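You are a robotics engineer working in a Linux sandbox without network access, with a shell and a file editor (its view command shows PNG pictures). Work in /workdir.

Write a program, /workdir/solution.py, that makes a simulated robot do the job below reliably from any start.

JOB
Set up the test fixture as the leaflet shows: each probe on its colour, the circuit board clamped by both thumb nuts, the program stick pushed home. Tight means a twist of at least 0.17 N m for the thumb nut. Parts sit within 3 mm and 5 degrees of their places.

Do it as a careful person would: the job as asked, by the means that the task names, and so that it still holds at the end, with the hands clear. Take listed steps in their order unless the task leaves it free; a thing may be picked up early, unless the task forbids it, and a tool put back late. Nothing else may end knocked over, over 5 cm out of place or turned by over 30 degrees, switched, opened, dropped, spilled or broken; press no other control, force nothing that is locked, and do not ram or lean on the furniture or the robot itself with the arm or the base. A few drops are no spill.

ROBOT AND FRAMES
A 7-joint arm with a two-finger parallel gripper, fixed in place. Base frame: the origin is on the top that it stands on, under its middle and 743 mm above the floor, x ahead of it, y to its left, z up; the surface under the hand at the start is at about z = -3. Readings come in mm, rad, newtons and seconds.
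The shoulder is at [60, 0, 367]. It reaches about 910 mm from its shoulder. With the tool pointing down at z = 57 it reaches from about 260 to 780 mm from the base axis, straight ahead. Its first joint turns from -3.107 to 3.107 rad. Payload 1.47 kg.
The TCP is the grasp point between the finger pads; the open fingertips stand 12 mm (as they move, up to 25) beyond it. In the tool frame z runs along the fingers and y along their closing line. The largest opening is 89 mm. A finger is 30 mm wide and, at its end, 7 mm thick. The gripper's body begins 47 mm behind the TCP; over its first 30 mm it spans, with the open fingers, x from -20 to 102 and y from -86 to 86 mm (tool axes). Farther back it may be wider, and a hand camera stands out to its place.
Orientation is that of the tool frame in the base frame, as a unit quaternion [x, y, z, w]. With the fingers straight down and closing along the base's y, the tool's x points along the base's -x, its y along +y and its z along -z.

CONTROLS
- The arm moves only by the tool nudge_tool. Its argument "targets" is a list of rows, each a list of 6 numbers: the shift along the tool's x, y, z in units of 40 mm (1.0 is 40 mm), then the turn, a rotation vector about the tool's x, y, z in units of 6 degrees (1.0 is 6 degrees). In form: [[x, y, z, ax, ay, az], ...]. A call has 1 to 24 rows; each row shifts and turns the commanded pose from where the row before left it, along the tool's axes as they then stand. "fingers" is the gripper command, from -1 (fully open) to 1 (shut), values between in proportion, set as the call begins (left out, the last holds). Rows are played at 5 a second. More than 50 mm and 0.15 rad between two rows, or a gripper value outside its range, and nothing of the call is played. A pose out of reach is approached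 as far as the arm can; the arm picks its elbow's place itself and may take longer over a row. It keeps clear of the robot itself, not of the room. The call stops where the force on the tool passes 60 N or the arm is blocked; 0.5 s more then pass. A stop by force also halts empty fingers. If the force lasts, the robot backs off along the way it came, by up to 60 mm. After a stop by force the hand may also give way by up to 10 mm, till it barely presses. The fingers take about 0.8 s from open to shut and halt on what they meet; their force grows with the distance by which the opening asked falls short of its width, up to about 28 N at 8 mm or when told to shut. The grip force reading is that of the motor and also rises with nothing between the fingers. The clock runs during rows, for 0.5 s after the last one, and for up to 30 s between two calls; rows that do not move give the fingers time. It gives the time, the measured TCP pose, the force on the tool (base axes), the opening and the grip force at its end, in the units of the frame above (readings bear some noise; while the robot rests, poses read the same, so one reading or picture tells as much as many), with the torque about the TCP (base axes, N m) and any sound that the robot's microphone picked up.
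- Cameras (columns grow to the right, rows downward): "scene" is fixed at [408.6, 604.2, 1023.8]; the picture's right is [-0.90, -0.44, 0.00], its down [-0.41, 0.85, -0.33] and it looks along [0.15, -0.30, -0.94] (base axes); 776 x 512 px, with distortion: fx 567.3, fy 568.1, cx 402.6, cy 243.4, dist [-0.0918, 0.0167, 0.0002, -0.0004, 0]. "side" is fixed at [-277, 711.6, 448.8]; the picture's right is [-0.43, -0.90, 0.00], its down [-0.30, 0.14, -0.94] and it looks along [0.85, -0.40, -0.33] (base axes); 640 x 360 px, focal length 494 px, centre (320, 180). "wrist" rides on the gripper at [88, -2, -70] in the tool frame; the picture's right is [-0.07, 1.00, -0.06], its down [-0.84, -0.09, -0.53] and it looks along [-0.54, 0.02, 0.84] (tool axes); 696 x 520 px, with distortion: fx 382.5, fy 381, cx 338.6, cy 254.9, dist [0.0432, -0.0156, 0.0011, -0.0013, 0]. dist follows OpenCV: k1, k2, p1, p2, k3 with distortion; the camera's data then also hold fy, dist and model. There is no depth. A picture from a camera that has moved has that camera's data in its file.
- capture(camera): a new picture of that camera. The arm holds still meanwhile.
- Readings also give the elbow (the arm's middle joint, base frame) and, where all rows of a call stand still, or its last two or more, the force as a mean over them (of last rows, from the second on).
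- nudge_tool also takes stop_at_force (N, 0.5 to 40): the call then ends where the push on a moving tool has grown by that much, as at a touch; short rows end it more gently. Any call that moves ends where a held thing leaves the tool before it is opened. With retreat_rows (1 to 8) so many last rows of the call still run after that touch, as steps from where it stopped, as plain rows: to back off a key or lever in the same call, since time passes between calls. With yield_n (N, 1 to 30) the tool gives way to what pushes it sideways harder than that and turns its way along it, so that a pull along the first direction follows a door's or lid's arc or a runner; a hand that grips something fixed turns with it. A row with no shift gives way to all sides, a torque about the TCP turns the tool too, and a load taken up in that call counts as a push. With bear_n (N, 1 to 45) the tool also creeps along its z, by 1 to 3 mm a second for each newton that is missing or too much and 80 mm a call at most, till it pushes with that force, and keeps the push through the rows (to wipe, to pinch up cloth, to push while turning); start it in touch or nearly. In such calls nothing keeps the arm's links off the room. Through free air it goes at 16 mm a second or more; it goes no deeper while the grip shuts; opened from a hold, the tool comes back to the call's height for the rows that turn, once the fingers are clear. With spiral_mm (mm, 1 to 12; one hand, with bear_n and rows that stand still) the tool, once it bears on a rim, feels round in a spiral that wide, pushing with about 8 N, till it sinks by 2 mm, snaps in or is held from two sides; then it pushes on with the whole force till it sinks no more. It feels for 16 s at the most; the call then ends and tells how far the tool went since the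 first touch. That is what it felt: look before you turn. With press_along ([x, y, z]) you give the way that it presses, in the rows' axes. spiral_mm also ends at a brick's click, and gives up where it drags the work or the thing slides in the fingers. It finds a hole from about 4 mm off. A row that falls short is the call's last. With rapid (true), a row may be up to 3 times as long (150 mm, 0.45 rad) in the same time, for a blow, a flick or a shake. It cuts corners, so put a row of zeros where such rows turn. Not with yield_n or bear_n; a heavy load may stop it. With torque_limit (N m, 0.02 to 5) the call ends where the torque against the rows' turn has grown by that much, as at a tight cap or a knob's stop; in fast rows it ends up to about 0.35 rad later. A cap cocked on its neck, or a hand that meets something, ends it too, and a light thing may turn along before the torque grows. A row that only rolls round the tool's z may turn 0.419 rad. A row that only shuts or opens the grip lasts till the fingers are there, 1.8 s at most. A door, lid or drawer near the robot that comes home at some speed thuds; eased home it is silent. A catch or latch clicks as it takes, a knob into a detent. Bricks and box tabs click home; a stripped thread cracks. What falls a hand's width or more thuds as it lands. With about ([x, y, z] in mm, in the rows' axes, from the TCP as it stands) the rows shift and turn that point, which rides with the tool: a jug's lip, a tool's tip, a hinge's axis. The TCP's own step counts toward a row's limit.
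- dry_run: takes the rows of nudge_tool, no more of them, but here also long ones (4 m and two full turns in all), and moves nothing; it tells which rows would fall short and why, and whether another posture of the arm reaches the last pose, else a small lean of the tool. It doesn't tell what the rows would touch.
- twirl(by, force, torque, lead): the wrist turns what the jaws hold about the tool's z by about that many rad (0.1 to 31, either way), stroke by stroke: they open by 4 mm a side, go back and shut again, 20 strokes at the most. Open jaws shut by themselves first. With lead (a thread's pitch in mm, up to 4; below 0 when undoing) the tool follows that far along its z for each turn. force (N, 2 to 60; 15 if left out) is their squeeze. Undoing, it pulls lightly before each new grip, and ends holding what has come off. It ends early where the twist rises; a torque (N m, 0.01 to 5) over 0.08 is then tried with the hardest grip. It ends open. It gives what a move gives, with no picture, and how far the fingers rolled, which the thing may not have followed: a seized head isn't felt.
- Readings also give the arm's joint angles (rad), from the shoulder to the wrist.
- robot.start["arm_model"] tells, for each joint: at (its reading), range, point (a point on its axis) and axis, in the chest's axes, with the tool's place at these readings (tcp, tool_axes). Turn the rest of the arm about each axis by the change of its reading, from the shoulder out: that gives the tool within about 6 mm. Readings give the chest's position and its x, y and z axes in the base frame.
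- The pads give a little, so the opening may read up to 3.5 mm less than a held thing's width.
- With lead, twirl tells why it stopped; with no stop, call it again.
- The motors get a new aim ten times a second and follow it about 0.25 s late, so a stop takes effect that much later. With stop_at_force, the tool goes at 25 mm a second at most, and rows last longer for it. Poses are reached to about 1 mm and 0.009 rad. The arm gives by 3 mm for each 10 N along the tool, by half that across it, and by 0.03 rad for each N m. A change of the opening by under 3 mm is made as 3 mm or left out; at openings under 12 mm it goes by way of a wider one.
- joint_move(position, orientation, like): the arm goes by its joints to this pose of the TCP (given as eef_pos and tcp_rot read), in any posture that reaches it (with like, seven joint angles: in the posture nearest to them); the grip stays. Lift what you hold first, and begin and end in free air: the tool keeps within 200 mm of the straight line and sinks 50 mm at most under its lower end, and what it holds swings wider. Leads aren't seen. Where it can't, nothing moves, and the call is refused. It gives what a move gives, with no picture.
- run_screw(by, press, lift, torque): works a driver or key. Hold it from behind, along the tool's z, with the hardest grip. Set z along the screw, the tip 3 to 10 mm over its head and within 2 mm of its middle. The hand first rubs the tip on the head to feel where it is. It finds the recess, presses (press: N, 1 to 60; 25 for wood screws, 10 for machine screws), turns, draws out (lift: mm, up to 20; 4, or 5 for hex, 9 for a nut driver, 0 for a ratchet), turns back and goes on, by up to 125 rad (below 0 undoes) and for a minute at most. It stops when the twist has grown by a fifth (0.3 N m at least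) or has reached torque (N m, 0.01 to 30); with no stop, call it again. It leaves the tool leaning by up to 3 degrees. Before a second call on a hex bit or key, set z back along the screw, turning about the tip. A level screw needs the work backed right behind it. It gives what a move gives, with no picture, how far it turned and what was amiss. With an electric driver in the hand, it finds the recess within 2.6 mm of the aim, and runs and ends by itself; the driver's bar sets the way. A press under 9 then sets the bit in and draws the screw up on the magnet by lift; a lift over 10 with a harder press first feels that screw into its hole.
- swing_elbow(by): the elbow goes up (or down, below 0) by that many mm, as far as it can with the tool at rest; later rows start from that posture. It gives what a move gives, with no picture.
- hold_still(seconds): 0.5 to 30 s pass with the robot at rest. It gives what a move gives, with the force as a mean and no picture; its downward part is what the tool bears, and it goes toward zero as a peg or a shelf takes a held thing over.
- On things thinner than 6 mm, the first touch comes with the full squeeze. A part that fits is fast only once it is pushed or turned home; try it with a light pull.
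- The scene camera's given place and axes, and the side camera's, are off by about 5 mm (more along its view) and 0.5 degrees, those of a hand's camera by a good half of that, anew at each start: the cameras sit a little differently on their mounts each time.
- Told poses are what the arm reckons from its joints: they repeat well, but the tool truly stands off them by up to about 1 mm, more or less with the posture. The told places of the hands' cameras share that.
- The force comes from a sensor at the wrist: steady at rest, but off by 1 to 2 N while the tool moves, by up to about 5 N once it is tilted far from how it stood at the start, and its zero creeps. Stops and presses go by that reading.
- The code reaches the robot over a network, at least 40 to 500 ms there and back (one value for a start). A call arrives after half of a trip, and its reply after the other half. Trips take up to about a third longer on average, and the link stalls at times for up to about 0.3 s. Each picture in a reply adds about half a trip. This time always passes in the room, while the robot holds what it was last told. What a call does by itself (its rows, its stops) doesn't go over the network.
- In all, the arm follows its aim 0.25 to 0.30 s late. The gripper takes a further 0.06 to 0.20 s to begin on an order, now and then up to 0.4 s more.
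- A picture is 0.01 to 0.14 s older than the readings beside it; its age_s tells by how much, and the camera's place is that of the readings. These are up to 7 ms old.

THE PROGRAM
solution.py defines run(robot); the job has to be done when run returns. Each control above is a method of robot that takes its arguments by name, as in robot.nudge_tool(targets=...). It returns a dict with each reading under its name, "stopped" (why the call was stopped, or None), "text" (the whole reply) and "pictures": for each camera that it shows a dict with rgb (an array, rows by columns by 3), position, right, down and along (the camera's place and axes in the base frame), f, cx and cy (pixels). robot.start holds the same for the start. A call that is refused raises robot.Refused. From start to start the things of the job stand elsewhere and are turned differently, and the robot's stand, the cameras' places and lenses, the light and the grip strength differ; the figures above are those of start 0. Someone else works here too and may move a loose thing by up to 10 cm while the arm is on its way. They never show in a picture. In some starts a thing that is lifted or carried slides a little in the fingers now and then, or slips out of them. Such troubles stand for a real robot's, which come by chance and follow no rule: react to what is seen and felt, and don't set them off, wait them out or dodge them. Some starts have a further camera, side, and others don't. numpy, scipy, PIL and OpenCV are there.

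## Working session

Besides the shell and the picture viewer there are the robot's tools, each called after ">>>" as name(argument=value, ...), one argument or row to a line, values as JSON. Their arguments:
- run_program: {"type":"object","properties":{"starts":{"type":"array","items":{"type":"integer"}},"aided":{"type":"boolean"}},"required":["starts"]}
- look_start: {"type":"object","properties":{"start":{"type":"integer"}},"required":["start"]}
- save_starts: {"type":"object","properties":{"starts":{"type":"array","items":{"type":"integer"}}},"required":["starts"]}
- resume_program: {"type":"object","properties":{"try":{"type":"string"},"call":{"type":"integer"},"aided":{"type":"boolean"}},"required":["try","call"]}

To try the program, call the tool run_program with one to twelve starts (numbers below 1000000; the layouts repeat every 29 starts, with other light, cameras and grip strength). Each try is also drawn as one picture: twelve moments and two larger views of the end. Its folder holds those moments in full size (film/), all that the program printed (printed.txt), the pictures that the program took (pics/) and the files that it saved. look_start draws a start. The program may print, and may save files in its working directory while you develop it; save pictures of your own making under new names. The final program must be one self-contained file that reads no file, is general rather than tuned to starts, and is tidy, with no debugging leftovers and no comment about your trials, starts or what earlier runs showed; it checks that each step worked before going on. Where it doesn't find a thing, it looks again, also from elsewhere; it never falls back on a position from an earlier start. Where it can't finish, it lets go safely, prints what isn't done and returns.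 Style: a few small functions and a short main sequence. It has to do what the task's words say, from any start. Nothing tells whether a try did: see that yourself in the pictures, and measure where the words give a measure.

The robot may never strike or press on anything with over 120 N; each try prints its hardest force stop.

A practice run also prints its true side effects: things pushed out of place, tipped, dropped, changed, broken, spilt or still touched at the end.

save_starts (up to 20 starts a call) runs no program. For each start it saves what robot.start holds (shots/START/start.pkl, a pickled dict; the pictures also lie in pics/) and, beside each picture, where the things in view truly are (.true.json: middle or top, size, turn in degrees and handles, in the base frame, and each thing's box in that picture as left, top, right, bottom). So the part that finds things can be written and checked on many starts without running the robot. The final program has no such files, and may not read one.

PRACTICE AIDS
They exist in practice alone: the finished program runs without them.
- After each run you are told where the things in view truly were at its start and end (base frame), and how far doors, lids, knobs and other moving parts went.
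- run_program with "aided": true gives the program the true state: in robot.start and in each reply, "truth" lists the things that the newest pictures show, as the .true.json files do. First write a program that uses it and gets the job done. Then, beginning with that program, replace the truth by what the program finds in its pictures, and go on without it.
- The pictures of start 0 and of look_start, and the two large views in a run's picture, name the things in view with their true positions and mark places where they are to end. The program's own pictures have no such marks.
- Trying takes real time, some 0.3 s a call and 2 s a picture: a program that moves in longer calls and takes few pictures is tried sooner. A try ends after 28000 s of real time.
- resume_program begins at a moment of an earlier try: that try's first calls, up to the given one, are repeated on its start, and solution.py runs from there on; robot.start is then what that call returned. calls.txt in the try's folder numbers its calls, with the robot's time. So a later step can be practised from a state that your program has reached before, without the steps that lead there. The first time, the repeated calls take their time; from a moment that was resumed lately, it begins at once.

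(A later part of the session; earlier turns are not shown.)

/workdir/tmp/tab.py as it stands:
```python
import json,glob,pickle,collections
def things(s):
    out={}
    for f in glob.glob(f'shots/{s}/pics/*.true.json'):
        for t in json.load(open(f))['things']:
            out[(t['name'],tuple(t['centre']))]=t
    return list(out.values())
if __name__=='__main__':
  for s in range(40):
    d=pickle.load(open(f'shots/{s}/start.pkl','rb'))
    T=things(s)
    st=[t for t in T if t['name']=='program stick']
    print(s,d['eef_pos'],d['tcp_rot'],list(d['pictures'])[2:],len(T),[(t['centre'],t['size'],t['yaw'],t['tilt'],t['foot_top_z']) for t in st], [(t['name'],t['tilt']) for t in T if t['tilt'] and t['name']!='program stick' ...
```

```bash
cd /workdir; cat > tmp/tab2.py <<'E'
import sys; sys.path.insert(0,'tmp')
from tab import *
for s in range(40):
    T=things(s)
    o=[]
    for n in ['spacer sleeve','carrier plate','circuit board','clamp bridge','thumb nut']:
        o.append(n.split()[1]+':'+' '.join('(%d,%d,%d-%d,y%d)'%(t['centre'][0],t['centre'][1],*t['foot_top_z'],t['yaw']) if n.split()[1] not in('sleeve','nut') else '(%d,%d,%d)'%(t['centre'][0],t['centre'][1],t['foot_top_z'][0]) for t in T if t['name']==n))
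    P=[t for t in T if 'probe' in t['name'] or 'pin' in t['name']]
    import numpy as np
    print(s,' '.join(o),'maxr',int(max(np.hypot(*t['centre'][:2]) for t in T)),'minr',int(min(np.hypot(*t['centre'][:2]) for t in T)))
print({(t['name'],tuple(t['size'])) for s in range(40) for t in things(s)})
E
python3 tmp/tab2.py
python3 -c "
from PIL import Image
W=Image.new('RGB',(776*2,512*2))
for i,s in enumerate([21,22,24,26]):
    im=Image.open(f'shots/{s}/pics/000_scene.png')
    W.paste(im,((i%2)*776,(i//2)*512))
W.save(f'tmp/scx.png')
"
```

```text
0 sleeve:(325,166,9) (328,293,9) plate:(716,202,21-26,y15) board:(247,135,21-34,y-141) bridge:(241,218,9-35,y12) nut:(389,352,9) (331,363,9) maxr 854 minr 281
1 sleeve:(472,-4,3) (346,27,3) plate:(712,38,15-20,y152) board:(249,70,15-28,y38) bridge:(285,169,3-29,y-10) nut:(471,225,3) (375,285,3) maxr 822 minr 258
2 sleeve:(558,206,6) (414,262,6) plate:(719,41,18-23,y-17) board:(249,38,18-30,y-62) bridge:(264,152,6-32,y-7) nut:(387,283,6) (367,217,6) maxr 830 minr 251
3 sleeve:(511,298,9) (344,237,9) plate:(716,109,21-26,y-11) board:(262,104,21-34,y-153) bridge:(259,183,9-35,y4) nut:(433,322,9) (367,294,9) maxr 843 minr 281
4 sleeve:(591,267,4) (368,72,4) plate:(727,52,16-21,y-170) board:(263,83,16-29,y51) bridge:(302,205,4-30,y157) nut:(472,294,4) (425,281,4) maxr 842 minr 275
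5 sleeve:(404,336,9) (465,29,-3) plate:(671,347,21-26,y-134) board:(319,43,21-34,y-141) bridge:(256,119,9-35,y29) nut:(331,275,9) (284,212,9) maxr 813 minr 282
6 sleeve:(597,257,8) (443,253,8) plate:(704,66,20-25,y-33) board:(225,94,20-33,y-177) bridge:(253,203,8-34,y-1) nut:(403,296,8) (353,238,8) maxr 825 minr 243
7 sleeve:(484,213,10) (446,-50,10) plate:(751,-15,22-27,y-168) board:(273,28,22-35,y6) bridge:(281,112,10-36,y-10) nut:(385,209,10) (389,149,10) maxr 847 minr 274
8 sleeve:(352,36,4) (521,209,4) plate:(724,2,16-21,y-15) board:(252,1,16-28,y-40) bridge:(261,118,4-30,y121) nut:(443,208,4) (357,225,4) maxr 821 minr 252
9 sleeve:(619,88,11) (444,266,-4) plate:(283,-55,23-28,y16) board:(575,292,23-36,y-92) bridge:(660,239,11-37,y-117) nut:(637,29,11) (671,152,11) maxr 743 minr 288
10 sleeve:(518,-101,-5) (468,224,7) plate:(721,0,19-24,y178) board:(250,20,19-32,y177) bridge:(299,119,7-33,y-165) nut:(465,186,7) (371,226,7) maxr 820 minr 250
11 sleeve:(543,-85,-3) (475,180,9) plate:(765,7,21-26,y15) board:(293,-21,21-33,y-177) bridge:(290,68,9-35,y163) nut:(511,207,9) (408,151,9) maxr 846 minr 293
12 sleeve:(318,339,7) (474,134,7) plate:(660,380,19-24,y-131) board:(322,53,19-32,y-137) bridge:(256,111,7-33,y43) nut:(339,329,7) (279,287,7) maxr 811 minr 279
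13 sleeve:(525,286,11) (387,281,11) plate:(708,69,23-28,y31) board:(235,58,23-36,y-180) bridge:(265,193,11-37,y169) nut:(355,238,11) (289,251,11) maxr 813 minr 242
14 sleeve:(362,106,2) (292,-44,2) plate:(721,-24,14-19,y145) board:(248,13,14-27,y174) bridge:(257,102,2-28,y-6) nut:(440,214,2) (393,202,2) maxr 818 minr 248
15 sleeve:(409,259,8) (500,252,8) plate:(709,13,20-25,y-177) board:(228,50,20-33,y-10) bridge:(246,145,8-34,y-4) nut:(447,204,8) (356,229,8) maxr 818 minr 233
16 sleeve:(495,229,5) (439,249,5) plate:(724,51,17-22,y-176) board:(251,14,17-29,y-177) bridge:(247,104,5-31,y-26) nut:(394,188,5) (345,100,5) maxr 815 minr 251
17 sleeve:(305,84,7) (403,-10,7) plate:(729,55,19-24,y163) board:(257,33,19-32,y-179) bridge:(302,193,7-33,y-97) nut:(417,249,7) (399,208,7) maxr 826 minr 259
18 sleeve:(401,-11,9) (536,267,9) plate:(742,74,21-26,y161) board:(274,30,21-33,y-175) bridge:(272,122,9-35,y0) nut:(384,173,9) (329,241,9) maxr 839 minr 275
19 sleeve:(555,18,10) (293,262,10) plate:(725,101,22-27,y28) board:(259,57,22-34,y-176) bridge:(253,147,10-36,y23) nut:(426,290,10) (311,224,10) maxr 835 minr 265
20 sleeve:(533,-54,8) (554,215,8) plate:(783,23,20-25,y36) board:(317,-13,20-33,y180) bridge:(316,46,8-34,y-6) nut:(509,218,8) (342,207,8) maxr 864 minr 312
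21 sleeve:(495,-189,-12) (371,-167,4) plate:(537,-554,16-21,y162) board:(194,-237,16-28,y-114) bridge:(194,-327,4-30,y136) nut:(459,-253,4) (418,-190,4) maxr 857 minr 306
22 sleeve:(434,40,-4) (305,193,12) plate:(714,136,24-29,y-158) board:(261,114,24-36,y168) bridge:(354,264,12-38,y-93) nut:(423,332,12) (276,334,12) maxr 845 minr 284
23 sleeve:(468,293,10) (465,341,10) plate:(699,119,22-27,y32) board:(233,121,22-35,y179) bridge:(236,195,10-36,y-8) nut:(411,305,10) (380,346,10) maxr 833 minr 262
24 sleeve:(470,-534,7) (285,-503,7) plate:(96,-269,19-24,y-12) board:(560,-318,19-32,y-7) bridge:(550,-407,7-33,y-162) nut:(339,-491,7) (420,-526,7) maxr 711 minr 285
25 sleeve:(565,244,2) (403,-31,2) plate:(716,35,14-19,y150) board:(241,34,14-27,y-1) bridge:(238,131,2-28,y7) nut:(365,259,2) (336,183,2) maxr 814 minr 243
26 sleeve:(484,-13,-9) (359,61,7) plate:(746,84,19-24,y-21) board:(273,70,19-31,y-180) bridge:(268,151,7-33,y166) nut:(400,298,7) (336,234,7) maxr 854 minr 281
27 sleeve:(510,281,8) (283,257,8) plate:(702,113,20-25,y-164) board:(236,65,20-33,y-176) bridge:(261,159,8-34,y3) nut:(400,302,8) (265,290,8) maxr 816 minr 244
28 sleeve:(298,203,10) (373,209,10) plate:(765,7,22-27,y-165) board:(303,-30,22-35,y19) bridge:(279,68,10-36,y1) nut:(418,151,10) (345,133,10) maxr 850 minr 287
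29 sleeve:(337,67,9) (340,194,9) plate:(728,103,21-26,y15) board:(259,35,21-34,y-141) bridge:(253,119,9-35,y12) nut:(401,252,9) (343,263,9) maxr 824 minr 261
30 sleeve:(472,-4,3) (346,27,3) plate:(712,38,15-20,y152) board:(249,70,15-28,y38) bridge:(285,169,3-29,y-10) nut:(471,225,3) (375,285,3) maxr 822 minr 258
31 sleeve:(558,206,6) (414,262,6) plate:(719,41,18-23,y-17) board:(249,38,18-30,y-62) bridge:(264,152,6-32,y-7) nut:(387,283,6) (367,217,6) maxr 830 minr 251
32 sleeve:(511,298,9) (344,237,9) plate:(716,109,21-26,y-11) board:(262,104,21-34,y-153) bridge:(259,183,9-35,y4) nut:(433,322,9) (367,294,9) maxr 843 minr 281
33 sleeve:(591,267,4) (368,72,4) plate:(727,52,16-21,y-170) board:(263,83,16-29,y51) bridge:(302,205,4-30,y157) nut:(472,294,4) (425,281,4) maxr 842 minr 275
34 sleeve:(404,336,9) (461,31,-3) plate:(671,347,21-26,y-134) board:(319,43,21-34,y-141) bridge:(256,119,9-35,y29) nut:(331,275,9) (284,212,9) maxr 813 minr 282
35 sleeve:(597,257,8) (443,253,8) plate:(704,66,20-25,y-33) board:(225,94,20-33,y-177) bridge:(253,203,8-34,y-1) nut:(403,296,8) (353,238,8) maxr 825 minr 243
36 sleeve:(484,213,10) (446,-50,10) plate:(751,-15,22-27,y-168) board:(273,28,22-35,y6) bridge:(281,112,10-36,y-10) nut:(385,209,10) (389,149,10) maxr 847 minr 274
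37 sleeve:(352,36,4) (521,209,4) plate:(724,2,16-21,y-15) board:(252,1,16-28,y-40) bridge:(261,118,4-30,y121) nut:(443,208,4) (357,225,4) maxr 821 minr 252
38 sleeve:(619,88,11) (451,263,-1) plate:(283,-55,23-28,y16) board:(575,292,23-36,y-92) bridge:(660,239,11-37,y-117) nut:(637,29,11) (671,152,11) maxr 743 minr 288
39 sleeve:(520,-97,-5) (468,224,7) plate:(721,0,19-24,y178) board:(250,20,19-32,y177) bridge:(299,119,7-33,y-165) nut:(465,186,7) (371,226,7) maxr 820 minr 250
{('red probe', (12.0, 12.0, 31.0)), ('program stick', (20.0, 12.0, 43.0)), ('blue probe', (12.0, 12.0, 31.0)), ('spacer sleeve', (18.0, 18.0, 14.0)), ('locating pin', (12.0, 12.0, 39.0)), ('carrier plate', (162.0, 56.0, 5.0)), ('circuit board', (112.0, 52.0, 13.0)), ('thumb nut', (26.0, 26.0, 15.0)), ('yellow probe', (12.0, 12.0, 31.0)), ('clamp bridge', (162.0, 24.0, 26.0))}
```

View /workdir/tmp/scx.png

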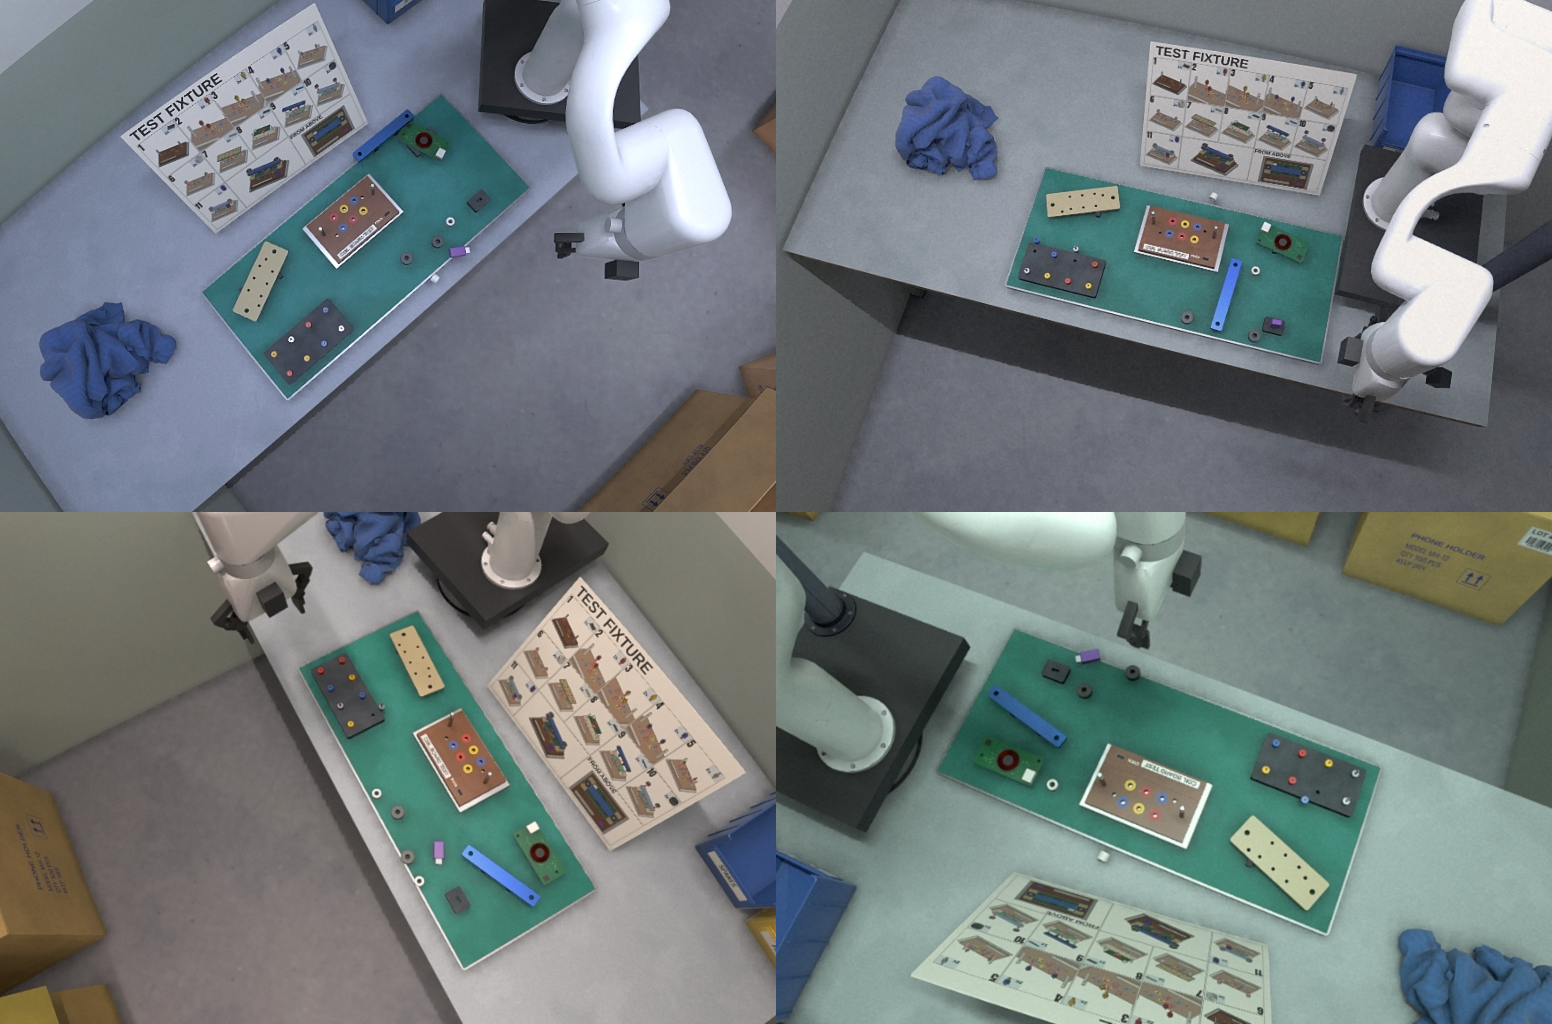

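```bash
mkdir -p /workdir/dev; cd /workdir; cat > dev/base0.py <<'E'
import numpy as np, pickle, time
from scipy.spatial.transform import Rotation as Rot

def unit(v):
    v=np.asarray(v,float); return v/np.linalg.norm(v)
def frame(yaw,tilt=0.0):
    """tool frame; camera looks toward heading yaw (deg); tilt>0 leans fingers toward heading"""
    R0=np.diag([-1.,1,-1])
    return Rot.from_euler('z',yaw,degrees=True).as_matrix()@Rot.from_euler('y',-tilt,degrees=True).as_matrix()@R0
class Arm:
    def __init__(s,robot):
        s.r=robot; s.take(robot.start)
    def take(s,o):
        s.o=o; s.p=np.array(o['eef_pos'],float); s.R=Rot.from_quat(o['tcp_rot']).as_matrix(); return o
    def rows(s,p,R,step=45,ang=0.14):
        rv=Rot.from_matrix(s.R.T@R).as_rotvec(); d=np.asarray(p,float)-s.p
        n=max(1,int(np.ceil(max(np.linalg.norm(d)/step,np.linalg.norm(rv)/ang))))
        return [list((s.R@Rot.from_rotvec(rv*i/n).as_matrix()).T@d/n/40)+list(np.degrees(rv/n)/6) for i in range(n)]
    def go(s,p,R=None,step=45,**k):
        R=s.R if R is None else R
        while True:
            rows=s.rows(p,R,step)
            o=s.take(s.r.nudge_tool(targets=[[float(x) for x in r] for r in rows[:24]],**k))
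            if len(rows)<=24 or o['stopped']: break
        print('go',np.round(p,1),'err',np.round(s.p-p,1),np.round(np.degrees(Rot.from_matrix(s.R@R.T).as_rotvec()),2),o['stopped'],o['joint angles'],o['wrist_force'],o['width'],o['clock'],list(o['pictures']))
        return o
    def view(s,target,yaw,tilt,dist,**k):
        R=frame(yaw,tilt); c=np.asarray(target,float)-dist*R@unit([-.54,.02,.84])
        return s.go(c-R@np.array([88,-2,-70.]),R,**k)
E
cat dev/base0.py > solution.py; cat >> solution.py <<'E'
def run(robot):
    import os; print(os.getcwd(), [m for m in dir(robot) if not m.startswith('_')])
    a=Arm(robot)
    print(robot.start.keys())
    o=a.go([400,200,300],frame(-80,0)); print(o['text']); print(o.keys())
    for x in (560,470,380,290):
        for z in (210,90):
            a.view([x,-30-z*0.45,z],-88,25,190)
            robot.capture(camera='wrist')
    a.go([400,200,300],frame(-80,0))
    a.view([485,140,30],-90,0,190); robot.capture(camera='wrist')
    a.view([485,140,30],0,0,190); robot.capture(camera='wrist')
    a.view([485,140,30],0,-25,190); o=robot.capture(camera='wrist'); print(o['text'])
    a.view([716,109,25],0,10,190); robot.capture(camera='wrist')
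    a.view([730,260,25],20,20,170); robot.capture(camera='wrist')
    a.go([400,250,150],frame(30,0))
    a.view([370,280,15],30,0,160); robot.capture(camera='wrist')
    a.view([250,240,15],120,0,160); robot.capture(camera='wrist')
    a.view([262,104,25],170,0,160); robot.capture(camera='wrist')
    a.go([400,250,150],frame(90,0))
    for f in (1,0.5,0,-0.5):
        o=robot.nudge_tool(targets=[[0]*6],fingers=f); print(o['text']); robot.capture(camera='wrist'); robot.capture(camera='side')
E
```

```text
(no output)
```

>>> run_program(
  starts=[3],
  aided=true,
)

```text
start 3: the program ran to its end; ended at 40 s after 48 calls; force stops 0; side effects: none; picture: runs/003_start3/film.png
truly, at the start (base frame, mm): red probe middle [743.0, 297.0, 27.0], turned -14.0 degrees; yellow probe middle [697.0, 297.0, 27.0], turned -7.0 degrees; blue probe middle [697.0, 247.0, 27.0], turned -91.0 degrees; blue probe middle [789.0, 297.0, 27.0], turned 55.0 degrees; red probe middle [789.0, 247.0, 27.0], turned -150.0 degrees; yellow probe middle [743.0, 247.0, 27.0], turned 9.0 degrees; locating pin middle [651.0, 297.0, 31.0], turned -57.0 degrees; locating pin middle [651.0, 247.0, 31.0], turned 132.0 degrees; spacer sleeve middle [511.0, 298.0, 16.0], turned -135.0 degrees; spacer sleeve middle [344.0, 237.0, 16.0], turned 92.0 degrees; carrier plate middle [716.0, 109.0, 24.0], turned -11.0 degrees; circuit board middle [262.0, 104.0, 28.0], turned -153.0 degrees; clamp bridge middle [259.0, 183.0, 22.0], turned 4.0 degrees; thumb nut middle [433.0, 322.0, 17.0], turned 60.0 degrees; thumb nut middle [367.0, 294.0, 17.0], turned 146.0 degrees; program stick middle [238.0, 240.0, 15.0], turned -136.0 degrees
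truly, at the end (base frame, mm): red probe middle [743.0, 297.0, 27.0], turned -14.0 degrees; yellow probe middle [697.0, 297.0, 27.0], turned -7.0 degrees; blue probe middle [697.0, 247.0, 27.0], turned -91.0 degrees; blue probe middle [789.0, 297.0, 27.0], turned 55.0 degrees; red probe middle [789.0, 247.0, 27.0], turned -150.0 degrees; yellow probe middle [743.0, 247.0, 27.0], turned 9.0 degrees; locating pin middle [651.0, 297.0, 31.0], turned -57.0 degrees; locating pin middle [651.0, 247.0, 31.0], turned 132.0 degrees; spacer sleeve middle [511.0, 298.0, 16.0], turned -135.0 degrees; spacer sleeve middle [344.0, 237.0, 16.0], turned 92.0 degrees; carrier plate middle [716.0, 109.0, 24.0], turned -11.0 degrees; circuit board middle [262.0, 104.0, 28.0], turned -153.0 degrees; clamp bridge middle [259.0, 183.0, 22.0], turned 4.0 degrees; thumb nut middle [433.0, 322.0, 17.0], turned 60.0 degrees; thumb nut middle [367.0, 294.0, 17.0], turned 146.0 degrees; program stick middle [238.0, 240.0, 15.0], turned -136.0 degrees
0.7] [ 0.5 -0.1 -0.2] None [0.045, 0.192, 0.572, 2.426, -0.185, 0.555, -2.897] [0.2, 0.1, 0.0] 88.8 28.4 []
go [371.9 279.7  79.6] err [-0.6  0.3  0.2] [-0.2   0.3   0.16] None [0.234, 0.412, 0.44, 2.409, -0.456, 0.398, -2.602] [0.0, -0.5, 0.1] 88.8 29.4 []
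go [250.3 241.9  79.6] err [27.4  8.3  0.5] [  0.1   -0.06 -20.18] None [-0.726, 1.164, 1.363, 2.602, -1.527, 1.117, -3.06] [0.0, 0.0, 0.4] 88.8 32.3 []
go [260.7 105.4  89.6] err [ 16.8 144.6  -9.9] [  0.11  -0.13 -70.18] None [-0.724, 1.162, 1.363, 2.602, -1.525, 1.115, -3.06] [0.0, 0.0, 0.3] 88.8 33.2 []
go [400 250 150] err [-115.6    0.2  -67. ] [ 0.16 -0.16  9.24] None [-0.745, 1.225, 1.386, 2.59, -1.541, 1.182, -3.067] [0.1, 0.2, 0.1] 88.8 34.0 []
clock: 35.6
eef_pos: [284.3, 250.3, 83.0]
tcp_rot: [0.762, -0.648, 0.0, -0.002]
wrist_force: [0.4, 0.1, 0.0]
mean force: [0.14, 0.16, 0.03]
moment: [-0.02, 0.05, 0.0]
width: 0.0
grasp_force: 22.7
joint angles: [-0.745, 1.225, 1.386, 2.59, -1.541, 1.18, -3.065]
elbow: [300.0, -151.0, 457.1]
joints allow a turn about the tool's z of: [6.109, 0.0]
chest position: [-0.1, 0.1, 367.1]
chest axes: [[1.0, 0.0, 0.0], [0.0, 1.0, 0.0], [0.0, 0.0, 1.0]]
clock: 37.0
eef_pos: [284.3, 250.3, 82.9]
tcp_rot: [0.762, -0.648, 0.0, -0.002]
wrist_force: [0.1, 0.2, 0.1]
mean force: [0.18, 0.14, 0.01]
moment: [-0.02, 0.01, 0.0]
width: 22.0
grasp_force: 0.0
joint angles: [-0.744, 1.225, 1.386, 2.59, -1.541, 1.18, -3.065]
elbow: [300.0, -151.0, 457.1]
joints allow a turn about the tool's z of: [6.109, 0.0]
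chest position: [-0.1, 0.1, 367.1]
chest axes: [[1.0, 0.0, 0.0], [0.0, 1.0, 0.0], [0.0, 0.0, 1.0]]
clock: 38.3
eef_pos: [284.3, 250.3, 82.9]
tcp_rot: [0.762, -0.648, 0.0, -0.002]
wrist_force: [0.2, 0.1, 0.0]
mean force: [0.21, 0.16, 0.0]
moment: [-0.02, 0.02, 0.0]
width: 44.8
grasp_force: 0.0
joint angles: [-0.744, 1.225, 1.386, 2.59, -1.541, 1.18, -3.065]
elbow: [300.0, -151.0, 457.1]
joints allow a turn about the tool's z of: [6.109, 0.0]
chest position: [-0.1, 0.1, 367.1]
chest axes: [[1.0, 0.0, 0.0], [0.0, 1.0, 0.0], [0.0, 0.0, 1.0]]
clock: 39.7
eef_pos: [284.3, 250.3, 82.9]
tcp_rot: [0.762, -0.648, 0.0, -0.002]
wrist_force: [0.3, 0.2, 0.1]
mean force: [0.19, 0.16, 0.05]
moment: [-0.02, 0.04, 0.0]
width: 66.8
grasp_force: 0.0
joint angles: [-0.744, 1.225, 1.386, 2.59, -1.541, 1.18, -3.065]
elbow: [300.0, -151.0, 457.1]
joints allow a turn about the tool's z of: [6.109, 0.0]
chest position: [-0.1, 0.1, 367.1]
chest axes: [[1.0, 0.0, 0.0], [0.0, 1.0, 0.0], [0.0, 0.0, 1.0]]
```

```bash
cd /workdir; ls runs/003_start3 runs/003_start3/pics; head -40 runs/003_start3/printed.txt | cut -c1-400; head -5 runs/003_start3/calls.txt | cut -c1-300
cat > dev/mont.py <<'E'
import sys
from PIL import Image
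out=sys.argv[1]; cols=int(sys.argv[2]); fs=sys.argv[3:]
ims=[Image.open(f).convert('RGB') for f in fs]
w=max(i.width for i in ims); h=max(i.height for i in ims)
W=Image.new('RGB',(w*cols,h*((len(ims)+cols-1)//cols)))
for k,i in enumerate(ims): W.paste(i,((k%cols)*w,(k//cols)*h))
W.save(out)
E
```

```text
runs/003_start3:
calls.txt
film
film.png
pics
printed.txt
solution.py

runs/003_start3/pics:
000_scene.json
000_scene.png
000_side.json
000_side.png
000_wrist.json
000_wrist.png
003_wrist.json
003_wrist.png
006_wrist.json
006_wrist.png
008_wrist.json
008_wrist.png
010_wrist.json
010_wrist.png
012_wrist.json
012_wrist.png
015_wrist.json
015_wrist.png
017_wrist.json
017_wrist.png
019_wrist.json
019_wrist.png
023_wrist.json
023_wrist.png
025_wrist.json
025_wrist.png
027_wrist.json
027_wrist.png
030_wrist.json
030_wrist.png
032_wrist.json
032_wrist.png
035_wrist.json
035_wrist.png
038_wrist.json
038_wrist.png
040_wrist.json
040_wrist.png
043_wrist.json
043_wrist.png
044_side.json
044_side.png
046_wrist.json
046_wrist.png
047_side.json
047_side.png
050_wrist.json
050_wrist.png
051_side.json
051_side.png
053_wrist.json
053_wrist.png
054_side.json
054_side.png
/workdir/runs/003_start3 ['Refused', 'start']
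dict_keys(['stopped', 'text', 'clock', 'eef_pos', 'tcp_rot', 'wrist_force', 'moment', 'width', 'grasp_force', 'joint angles', 'elbow', 'chest position', 'chest axes', 'truth', 'pictures', 'arm_model'])
go [400 200 300] err [ 0.1 -0.7 -0.3] [-0.18  0.15 -0.18] None [0.539, -0.218, -0.009, 2.353, -0.002, 1.011, -1.21] [-0.3, -0.2, 0.4] 88.8 2.6 []
clock: 2.6
eef_pos: [400.1, 199.3, 299.7]
tcp_rot: [0.644, 0.765, -0.002, 0.0]
wrist_force: [-0.3, -0.2, 0.4]
moment: [0.03, -0.04, 0.0]
width: 88.8
grasp_force: 0.0
joint angles: [0.539, -0.218, -0.009, 2.353, -0.002, 1.011, -1.21]
elbow: [49.9, -7.0, 664.0]
joints allow a turn about the tool's z of: [4.363, -1.92]
chest position: [-0.1, 0.1, 367.1]
chest axes: [[1.0, 0.0, 0.0], [0.0, 1.0, 0.0], [0.0, 0.0, 1.0]]
dict_keys(['stopped', 'text', 'clock', 'eef_pos', 'tcp_rot', 'wrist_force', 'moment', 'width', 'grasp_force', 'joint angles', 'elbow', "joints allow a turn about the tool's z of", 'chest position', 'chest axes', 'truth', 'pictures'])
go [556.4 -73.3 285.2] err [ 0.7  0.2 -0.7] [ 0.51 -0.04  0.  ] None [0.243, 0.154, -0.234, 2.032, -0.469, 1.005, -1.33] [-0.6, -0.6, 0.5] 88.8 4.7 []
go [556.4 -19.3 165.2] err [0.7 0.1 0.3] [-0.75  0.05  0.15] None [0.3, 0.377, -0.195, 2.091, -0.539, 0.794, -1.087] [-0.3, -0.4, 1.2] 88.8 6.0 []
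go [466.4 -73.3 285.2] err [-1.6 -1.3 -0.6] [ 0.51 -0.24 -0.12] None [0.251, -0.148, -0.229, 2.365, -0.56, 0.991, -1.248] [-0.4, -1.0, 0.7] 88.8 7.6 []
go [466.4 -19.3 165.2] err [ 1.   0.3 -0.5] [-0.16  0.07 -0.19] None [0.293, 0.141, -0.169, 2.419, -0.641, 0.737, -0.963] [-0.4, -0.8, 0.5] 88.8 8.9 []
go [376.4 -73.3 285.2] err [-0.6 -1.3 -0.3] [0.07 0.26 0.27] None [0.295, -0.475, -0.246, 2.637, -0.628, 1.08, -1.199] [-0.5, -0.3, 0.7] 88.8 10.5 []
go [376.4 -19.3 165.2] err [0.2 0.2 0.3] [-0.08 -0.13  0.02] None [0.326, -0.122, -0.175, 2.723, -0.721, 0.731, -0.86] [-0.4, -0.6, 0.7] 88.8 11.8 []
go [286.4 -73.3 285.2] err [ 0.7 -0.4 -0.7] [ 0.26 -0.43  0.17] None [0.283, -0.895, -0.185, 2.887, -0.606, 1.26, -1.213] [-0.8, -0.6, 0.5] 88.8 13.3 []
go [286.4 -19.3 165.2] err [-1.2  0.6 -0.4] [-0.35  0.4  -0.18] None [0.325, -0.452, -0.098, 3.009, -0.679, 0.81, -0.834] [-0.8, -1.5, 0.9] 88.8 14.6 []
go [400 200 300] err [-0.2  0.2  1.4] [-0.01  0.16  0.14] None [0.663, -0.22, -0.126, 2.347, -0.031, 1.018, -1.19] [-0.2, 0.2, -0.2] 88.8 16.6 []
go [483.2 154.7 119.8] err [ 1.1 -0.6  0.3] [ 0.16 -0.16  0.16] None [0.581, 0.325, -0.222, 2.32, 0.147, 0.506, -1.33] [-0.2, -0.1, 0.5] 88.8 18.2 []
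go [470.3 138.2 119.8] err [-0.7  0.   0.3] [0.11 0.11 0.11] None [0.244, 0.274, 0.075, 2.388, -0.04, 0.482, -2.789] [0.2, 0.0, 1.0] 88.8 21.4 []
go [509.6 138.2 117.6] err [ 0.2  0.  -0.3] [-0.07 -0.04 -0.34] None [0.192, 0.625, 0.066, 1.78, 0.075, 1.159, -2.925] [-0.2, -0.3, -0.1] 88.8 22.9 []
taken
go [685.9 107.2 110.9] err [-0.1 -0.2  0.8] [-0.24  0.02  0.09] None [0.126, 0.733, 0.056, 1.695, -0.133, 0.546, -2.871] [-0.3, -0.5, 0.3] 88.8 24.6 []
go [703.6 248.9  92.2] err [ 0.1  0.4 -0.1] [ 0.02 -0.22 -0.01] None [0.161, 0.895, 0.232, 1.571, -0.447, 0.365, -2.822] [0.2, 0.7, -0.3] 88.8 26.2 []
go [400 250 150] err [ 0.1 -0.7  0.7] [ 0.5 -0.1 -0.2] None [0.045, 0.192, 0.572, 2.426, -0.185, 0.555, -2.897] [0.2, 0.1, 0.0] 88.8 28.4 []
go [371.9 279.7  79.6] err [-0.6  0.3  0.2] [-0.2   0.3   0.16] None [0.234, 0.412, 0.44, 2.409, -0.456, 0.398, -2.602] [0.0, -0.5, 0.1] 88.8 29.4 []
go [250.3 241.9  79.6] err [27.4  8.3  0.5] [  0.1   -0.06 -20.18] None [-0.726, 1.164, 1.363, 2.602, -1.527, 1.117, -3.06] [0.0, 0.0, 0.4] 88.8 32.3 []
go [260.7 105.4  89.6] err [ 16.8 144.6  -9.9] [  0.11  -0.13 -70.18] None [-0.724, 1.162, 1.363, 2.602, -1.525, 1.115, -3.06] [0.0, 0.0, 0.3] 88.8 33.2 []
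go [400 250 150] err [-115.6    0.2  -67. ] [ 0.16 -0.16  9.24] None [-0.745, 1.225, 1.386, 2.59, -1.541, 1.182, -3.067] [0.1, 0.2, 0.1] 88.8 34.0 []
clock: 35.6
eef_pos: [284.3, 250.3, 83.0]
tcp_rot: [0.762, -0.648, 0.0, -0.002]
wrist_force: [0.4, 0.1, 0.0]
1 2.6 s nudge_tool
2 4.7 s nudge_tool
3 4.8 s capture
4 6.0 s nudge_tool
5 6.1 s capture
```

```bash
cd /workdir; P=runs/003_start3/pics; python3 - <<'E'
from PIL import Image
P='runs/003_start3/pics/'
for n,l in (('a',[3,8,6,10]),('b',[12,17,15,19])):
    W=Image.new('RGB',(696*2,520*2))
    for k,i in enumerate(l): W.paste(Image.open(P+f'{i:03d}_wrist.png').rotate(180),((k%2)*696,(k//2)*520))
    W.save(f'tmp/{n}.png')
E
```

```text
(no output)
```

View /workdir/tmp/a.png

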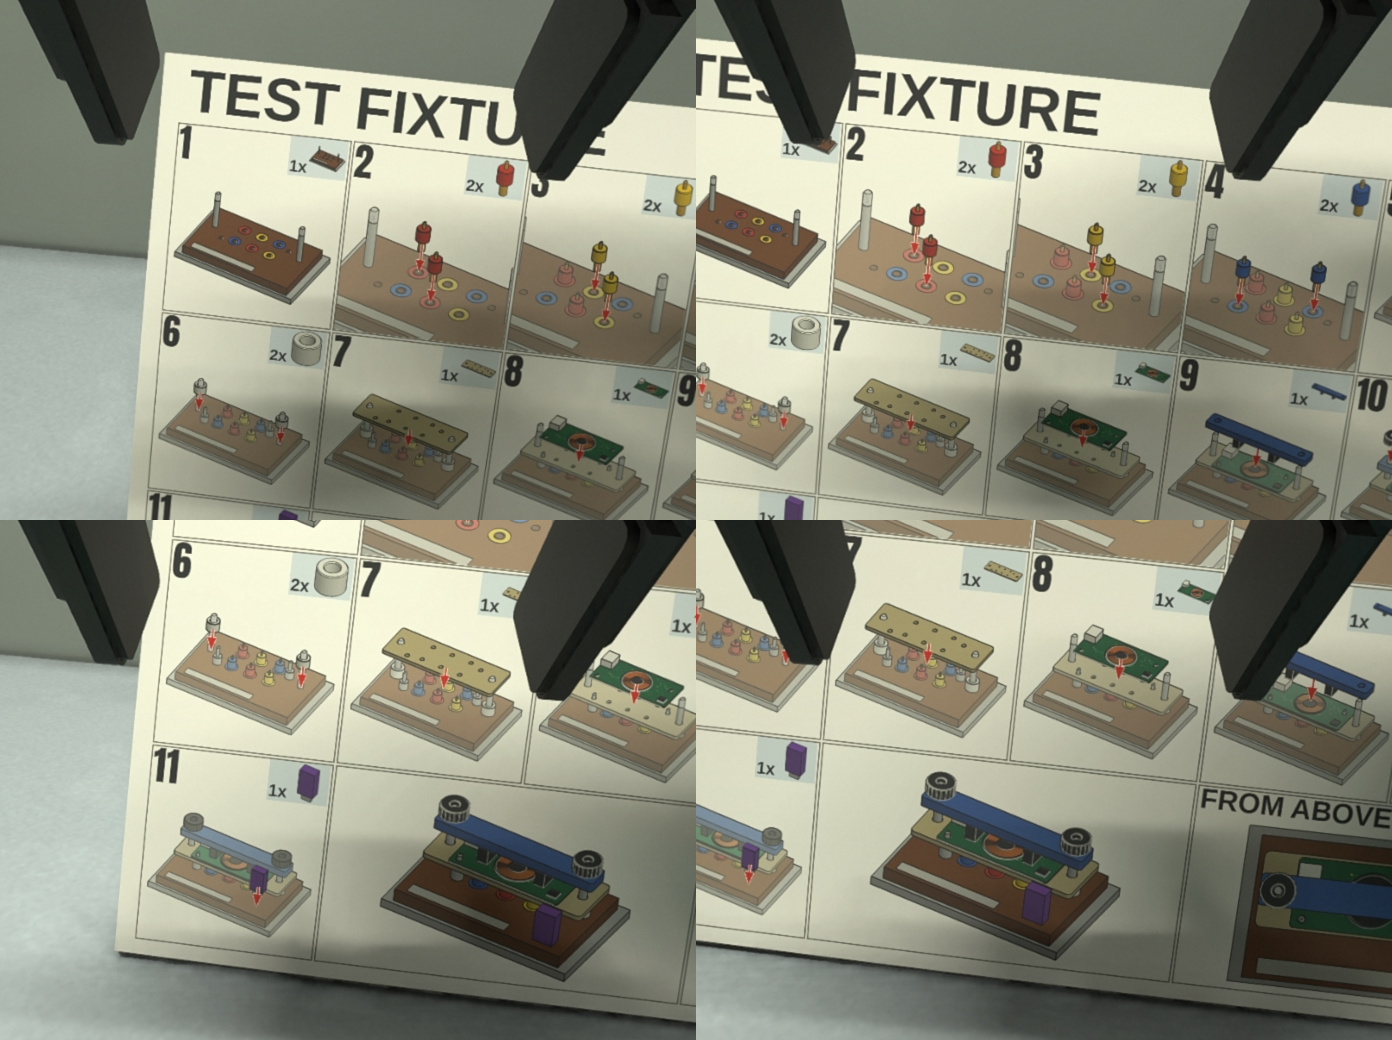

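View /workdir/tmp/b.png

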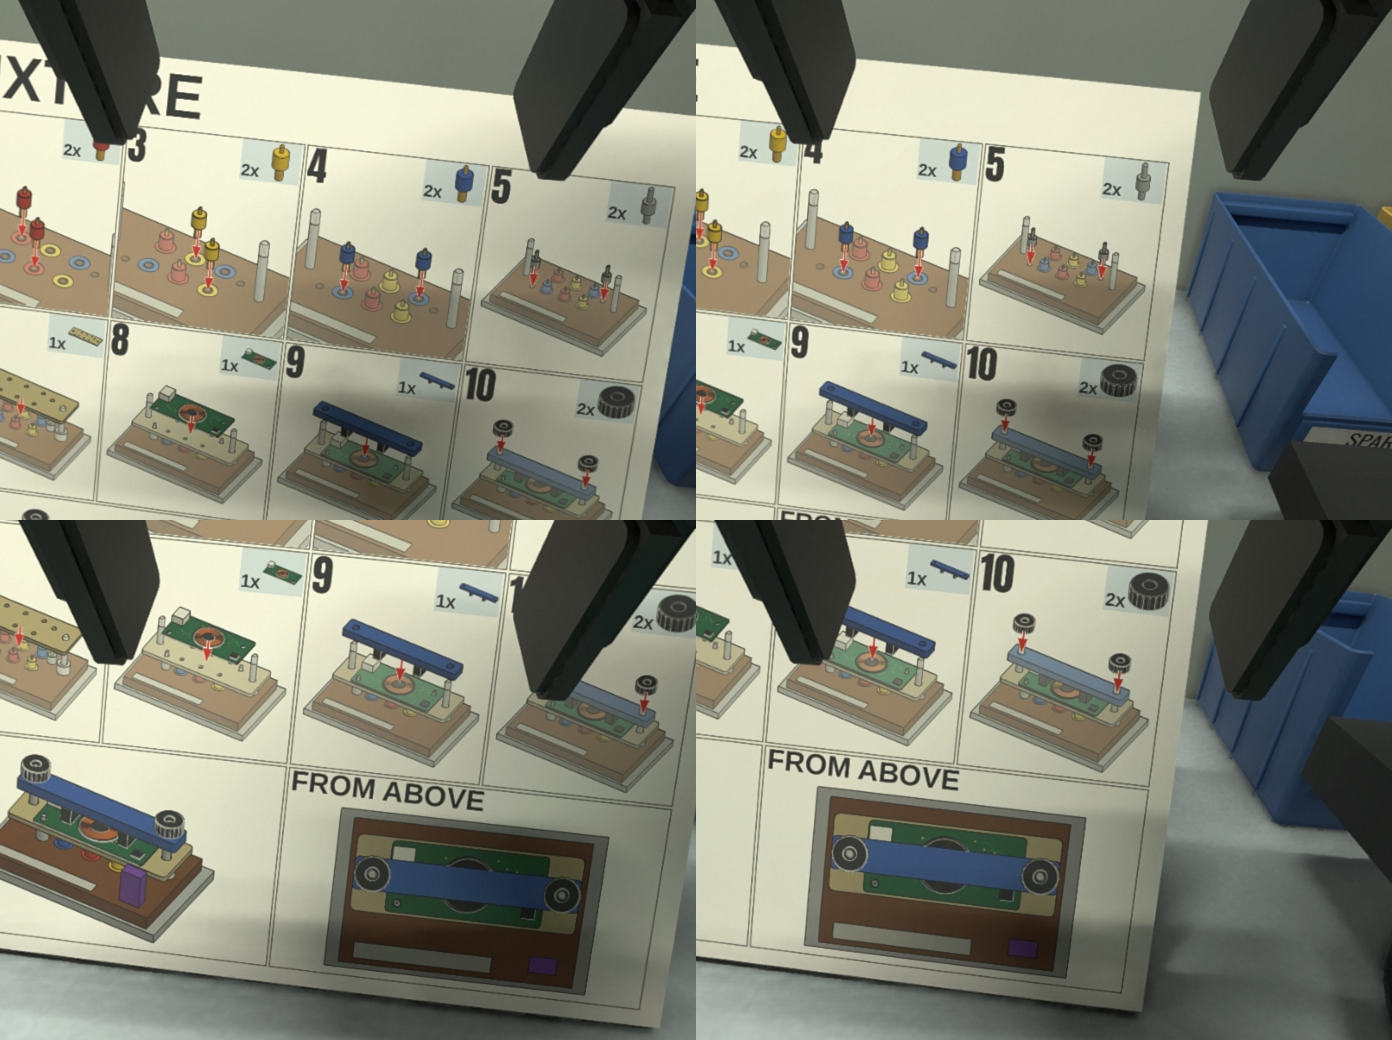

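```bash
cd /workdir; P=runs/003_start3/pics; python3 dev/mont.py tmp/a.png 2 $P/023_wrist.png $P/027_wrist.png $P/030_wrist.png $P/032_wrist.png;  python3 dev/mont.py tmp/b.png 2 $P/035_wrist.png $P/038_wrist.png $P/043_wrist.png $P/046_wrist.png
```

```text
(no output)
```

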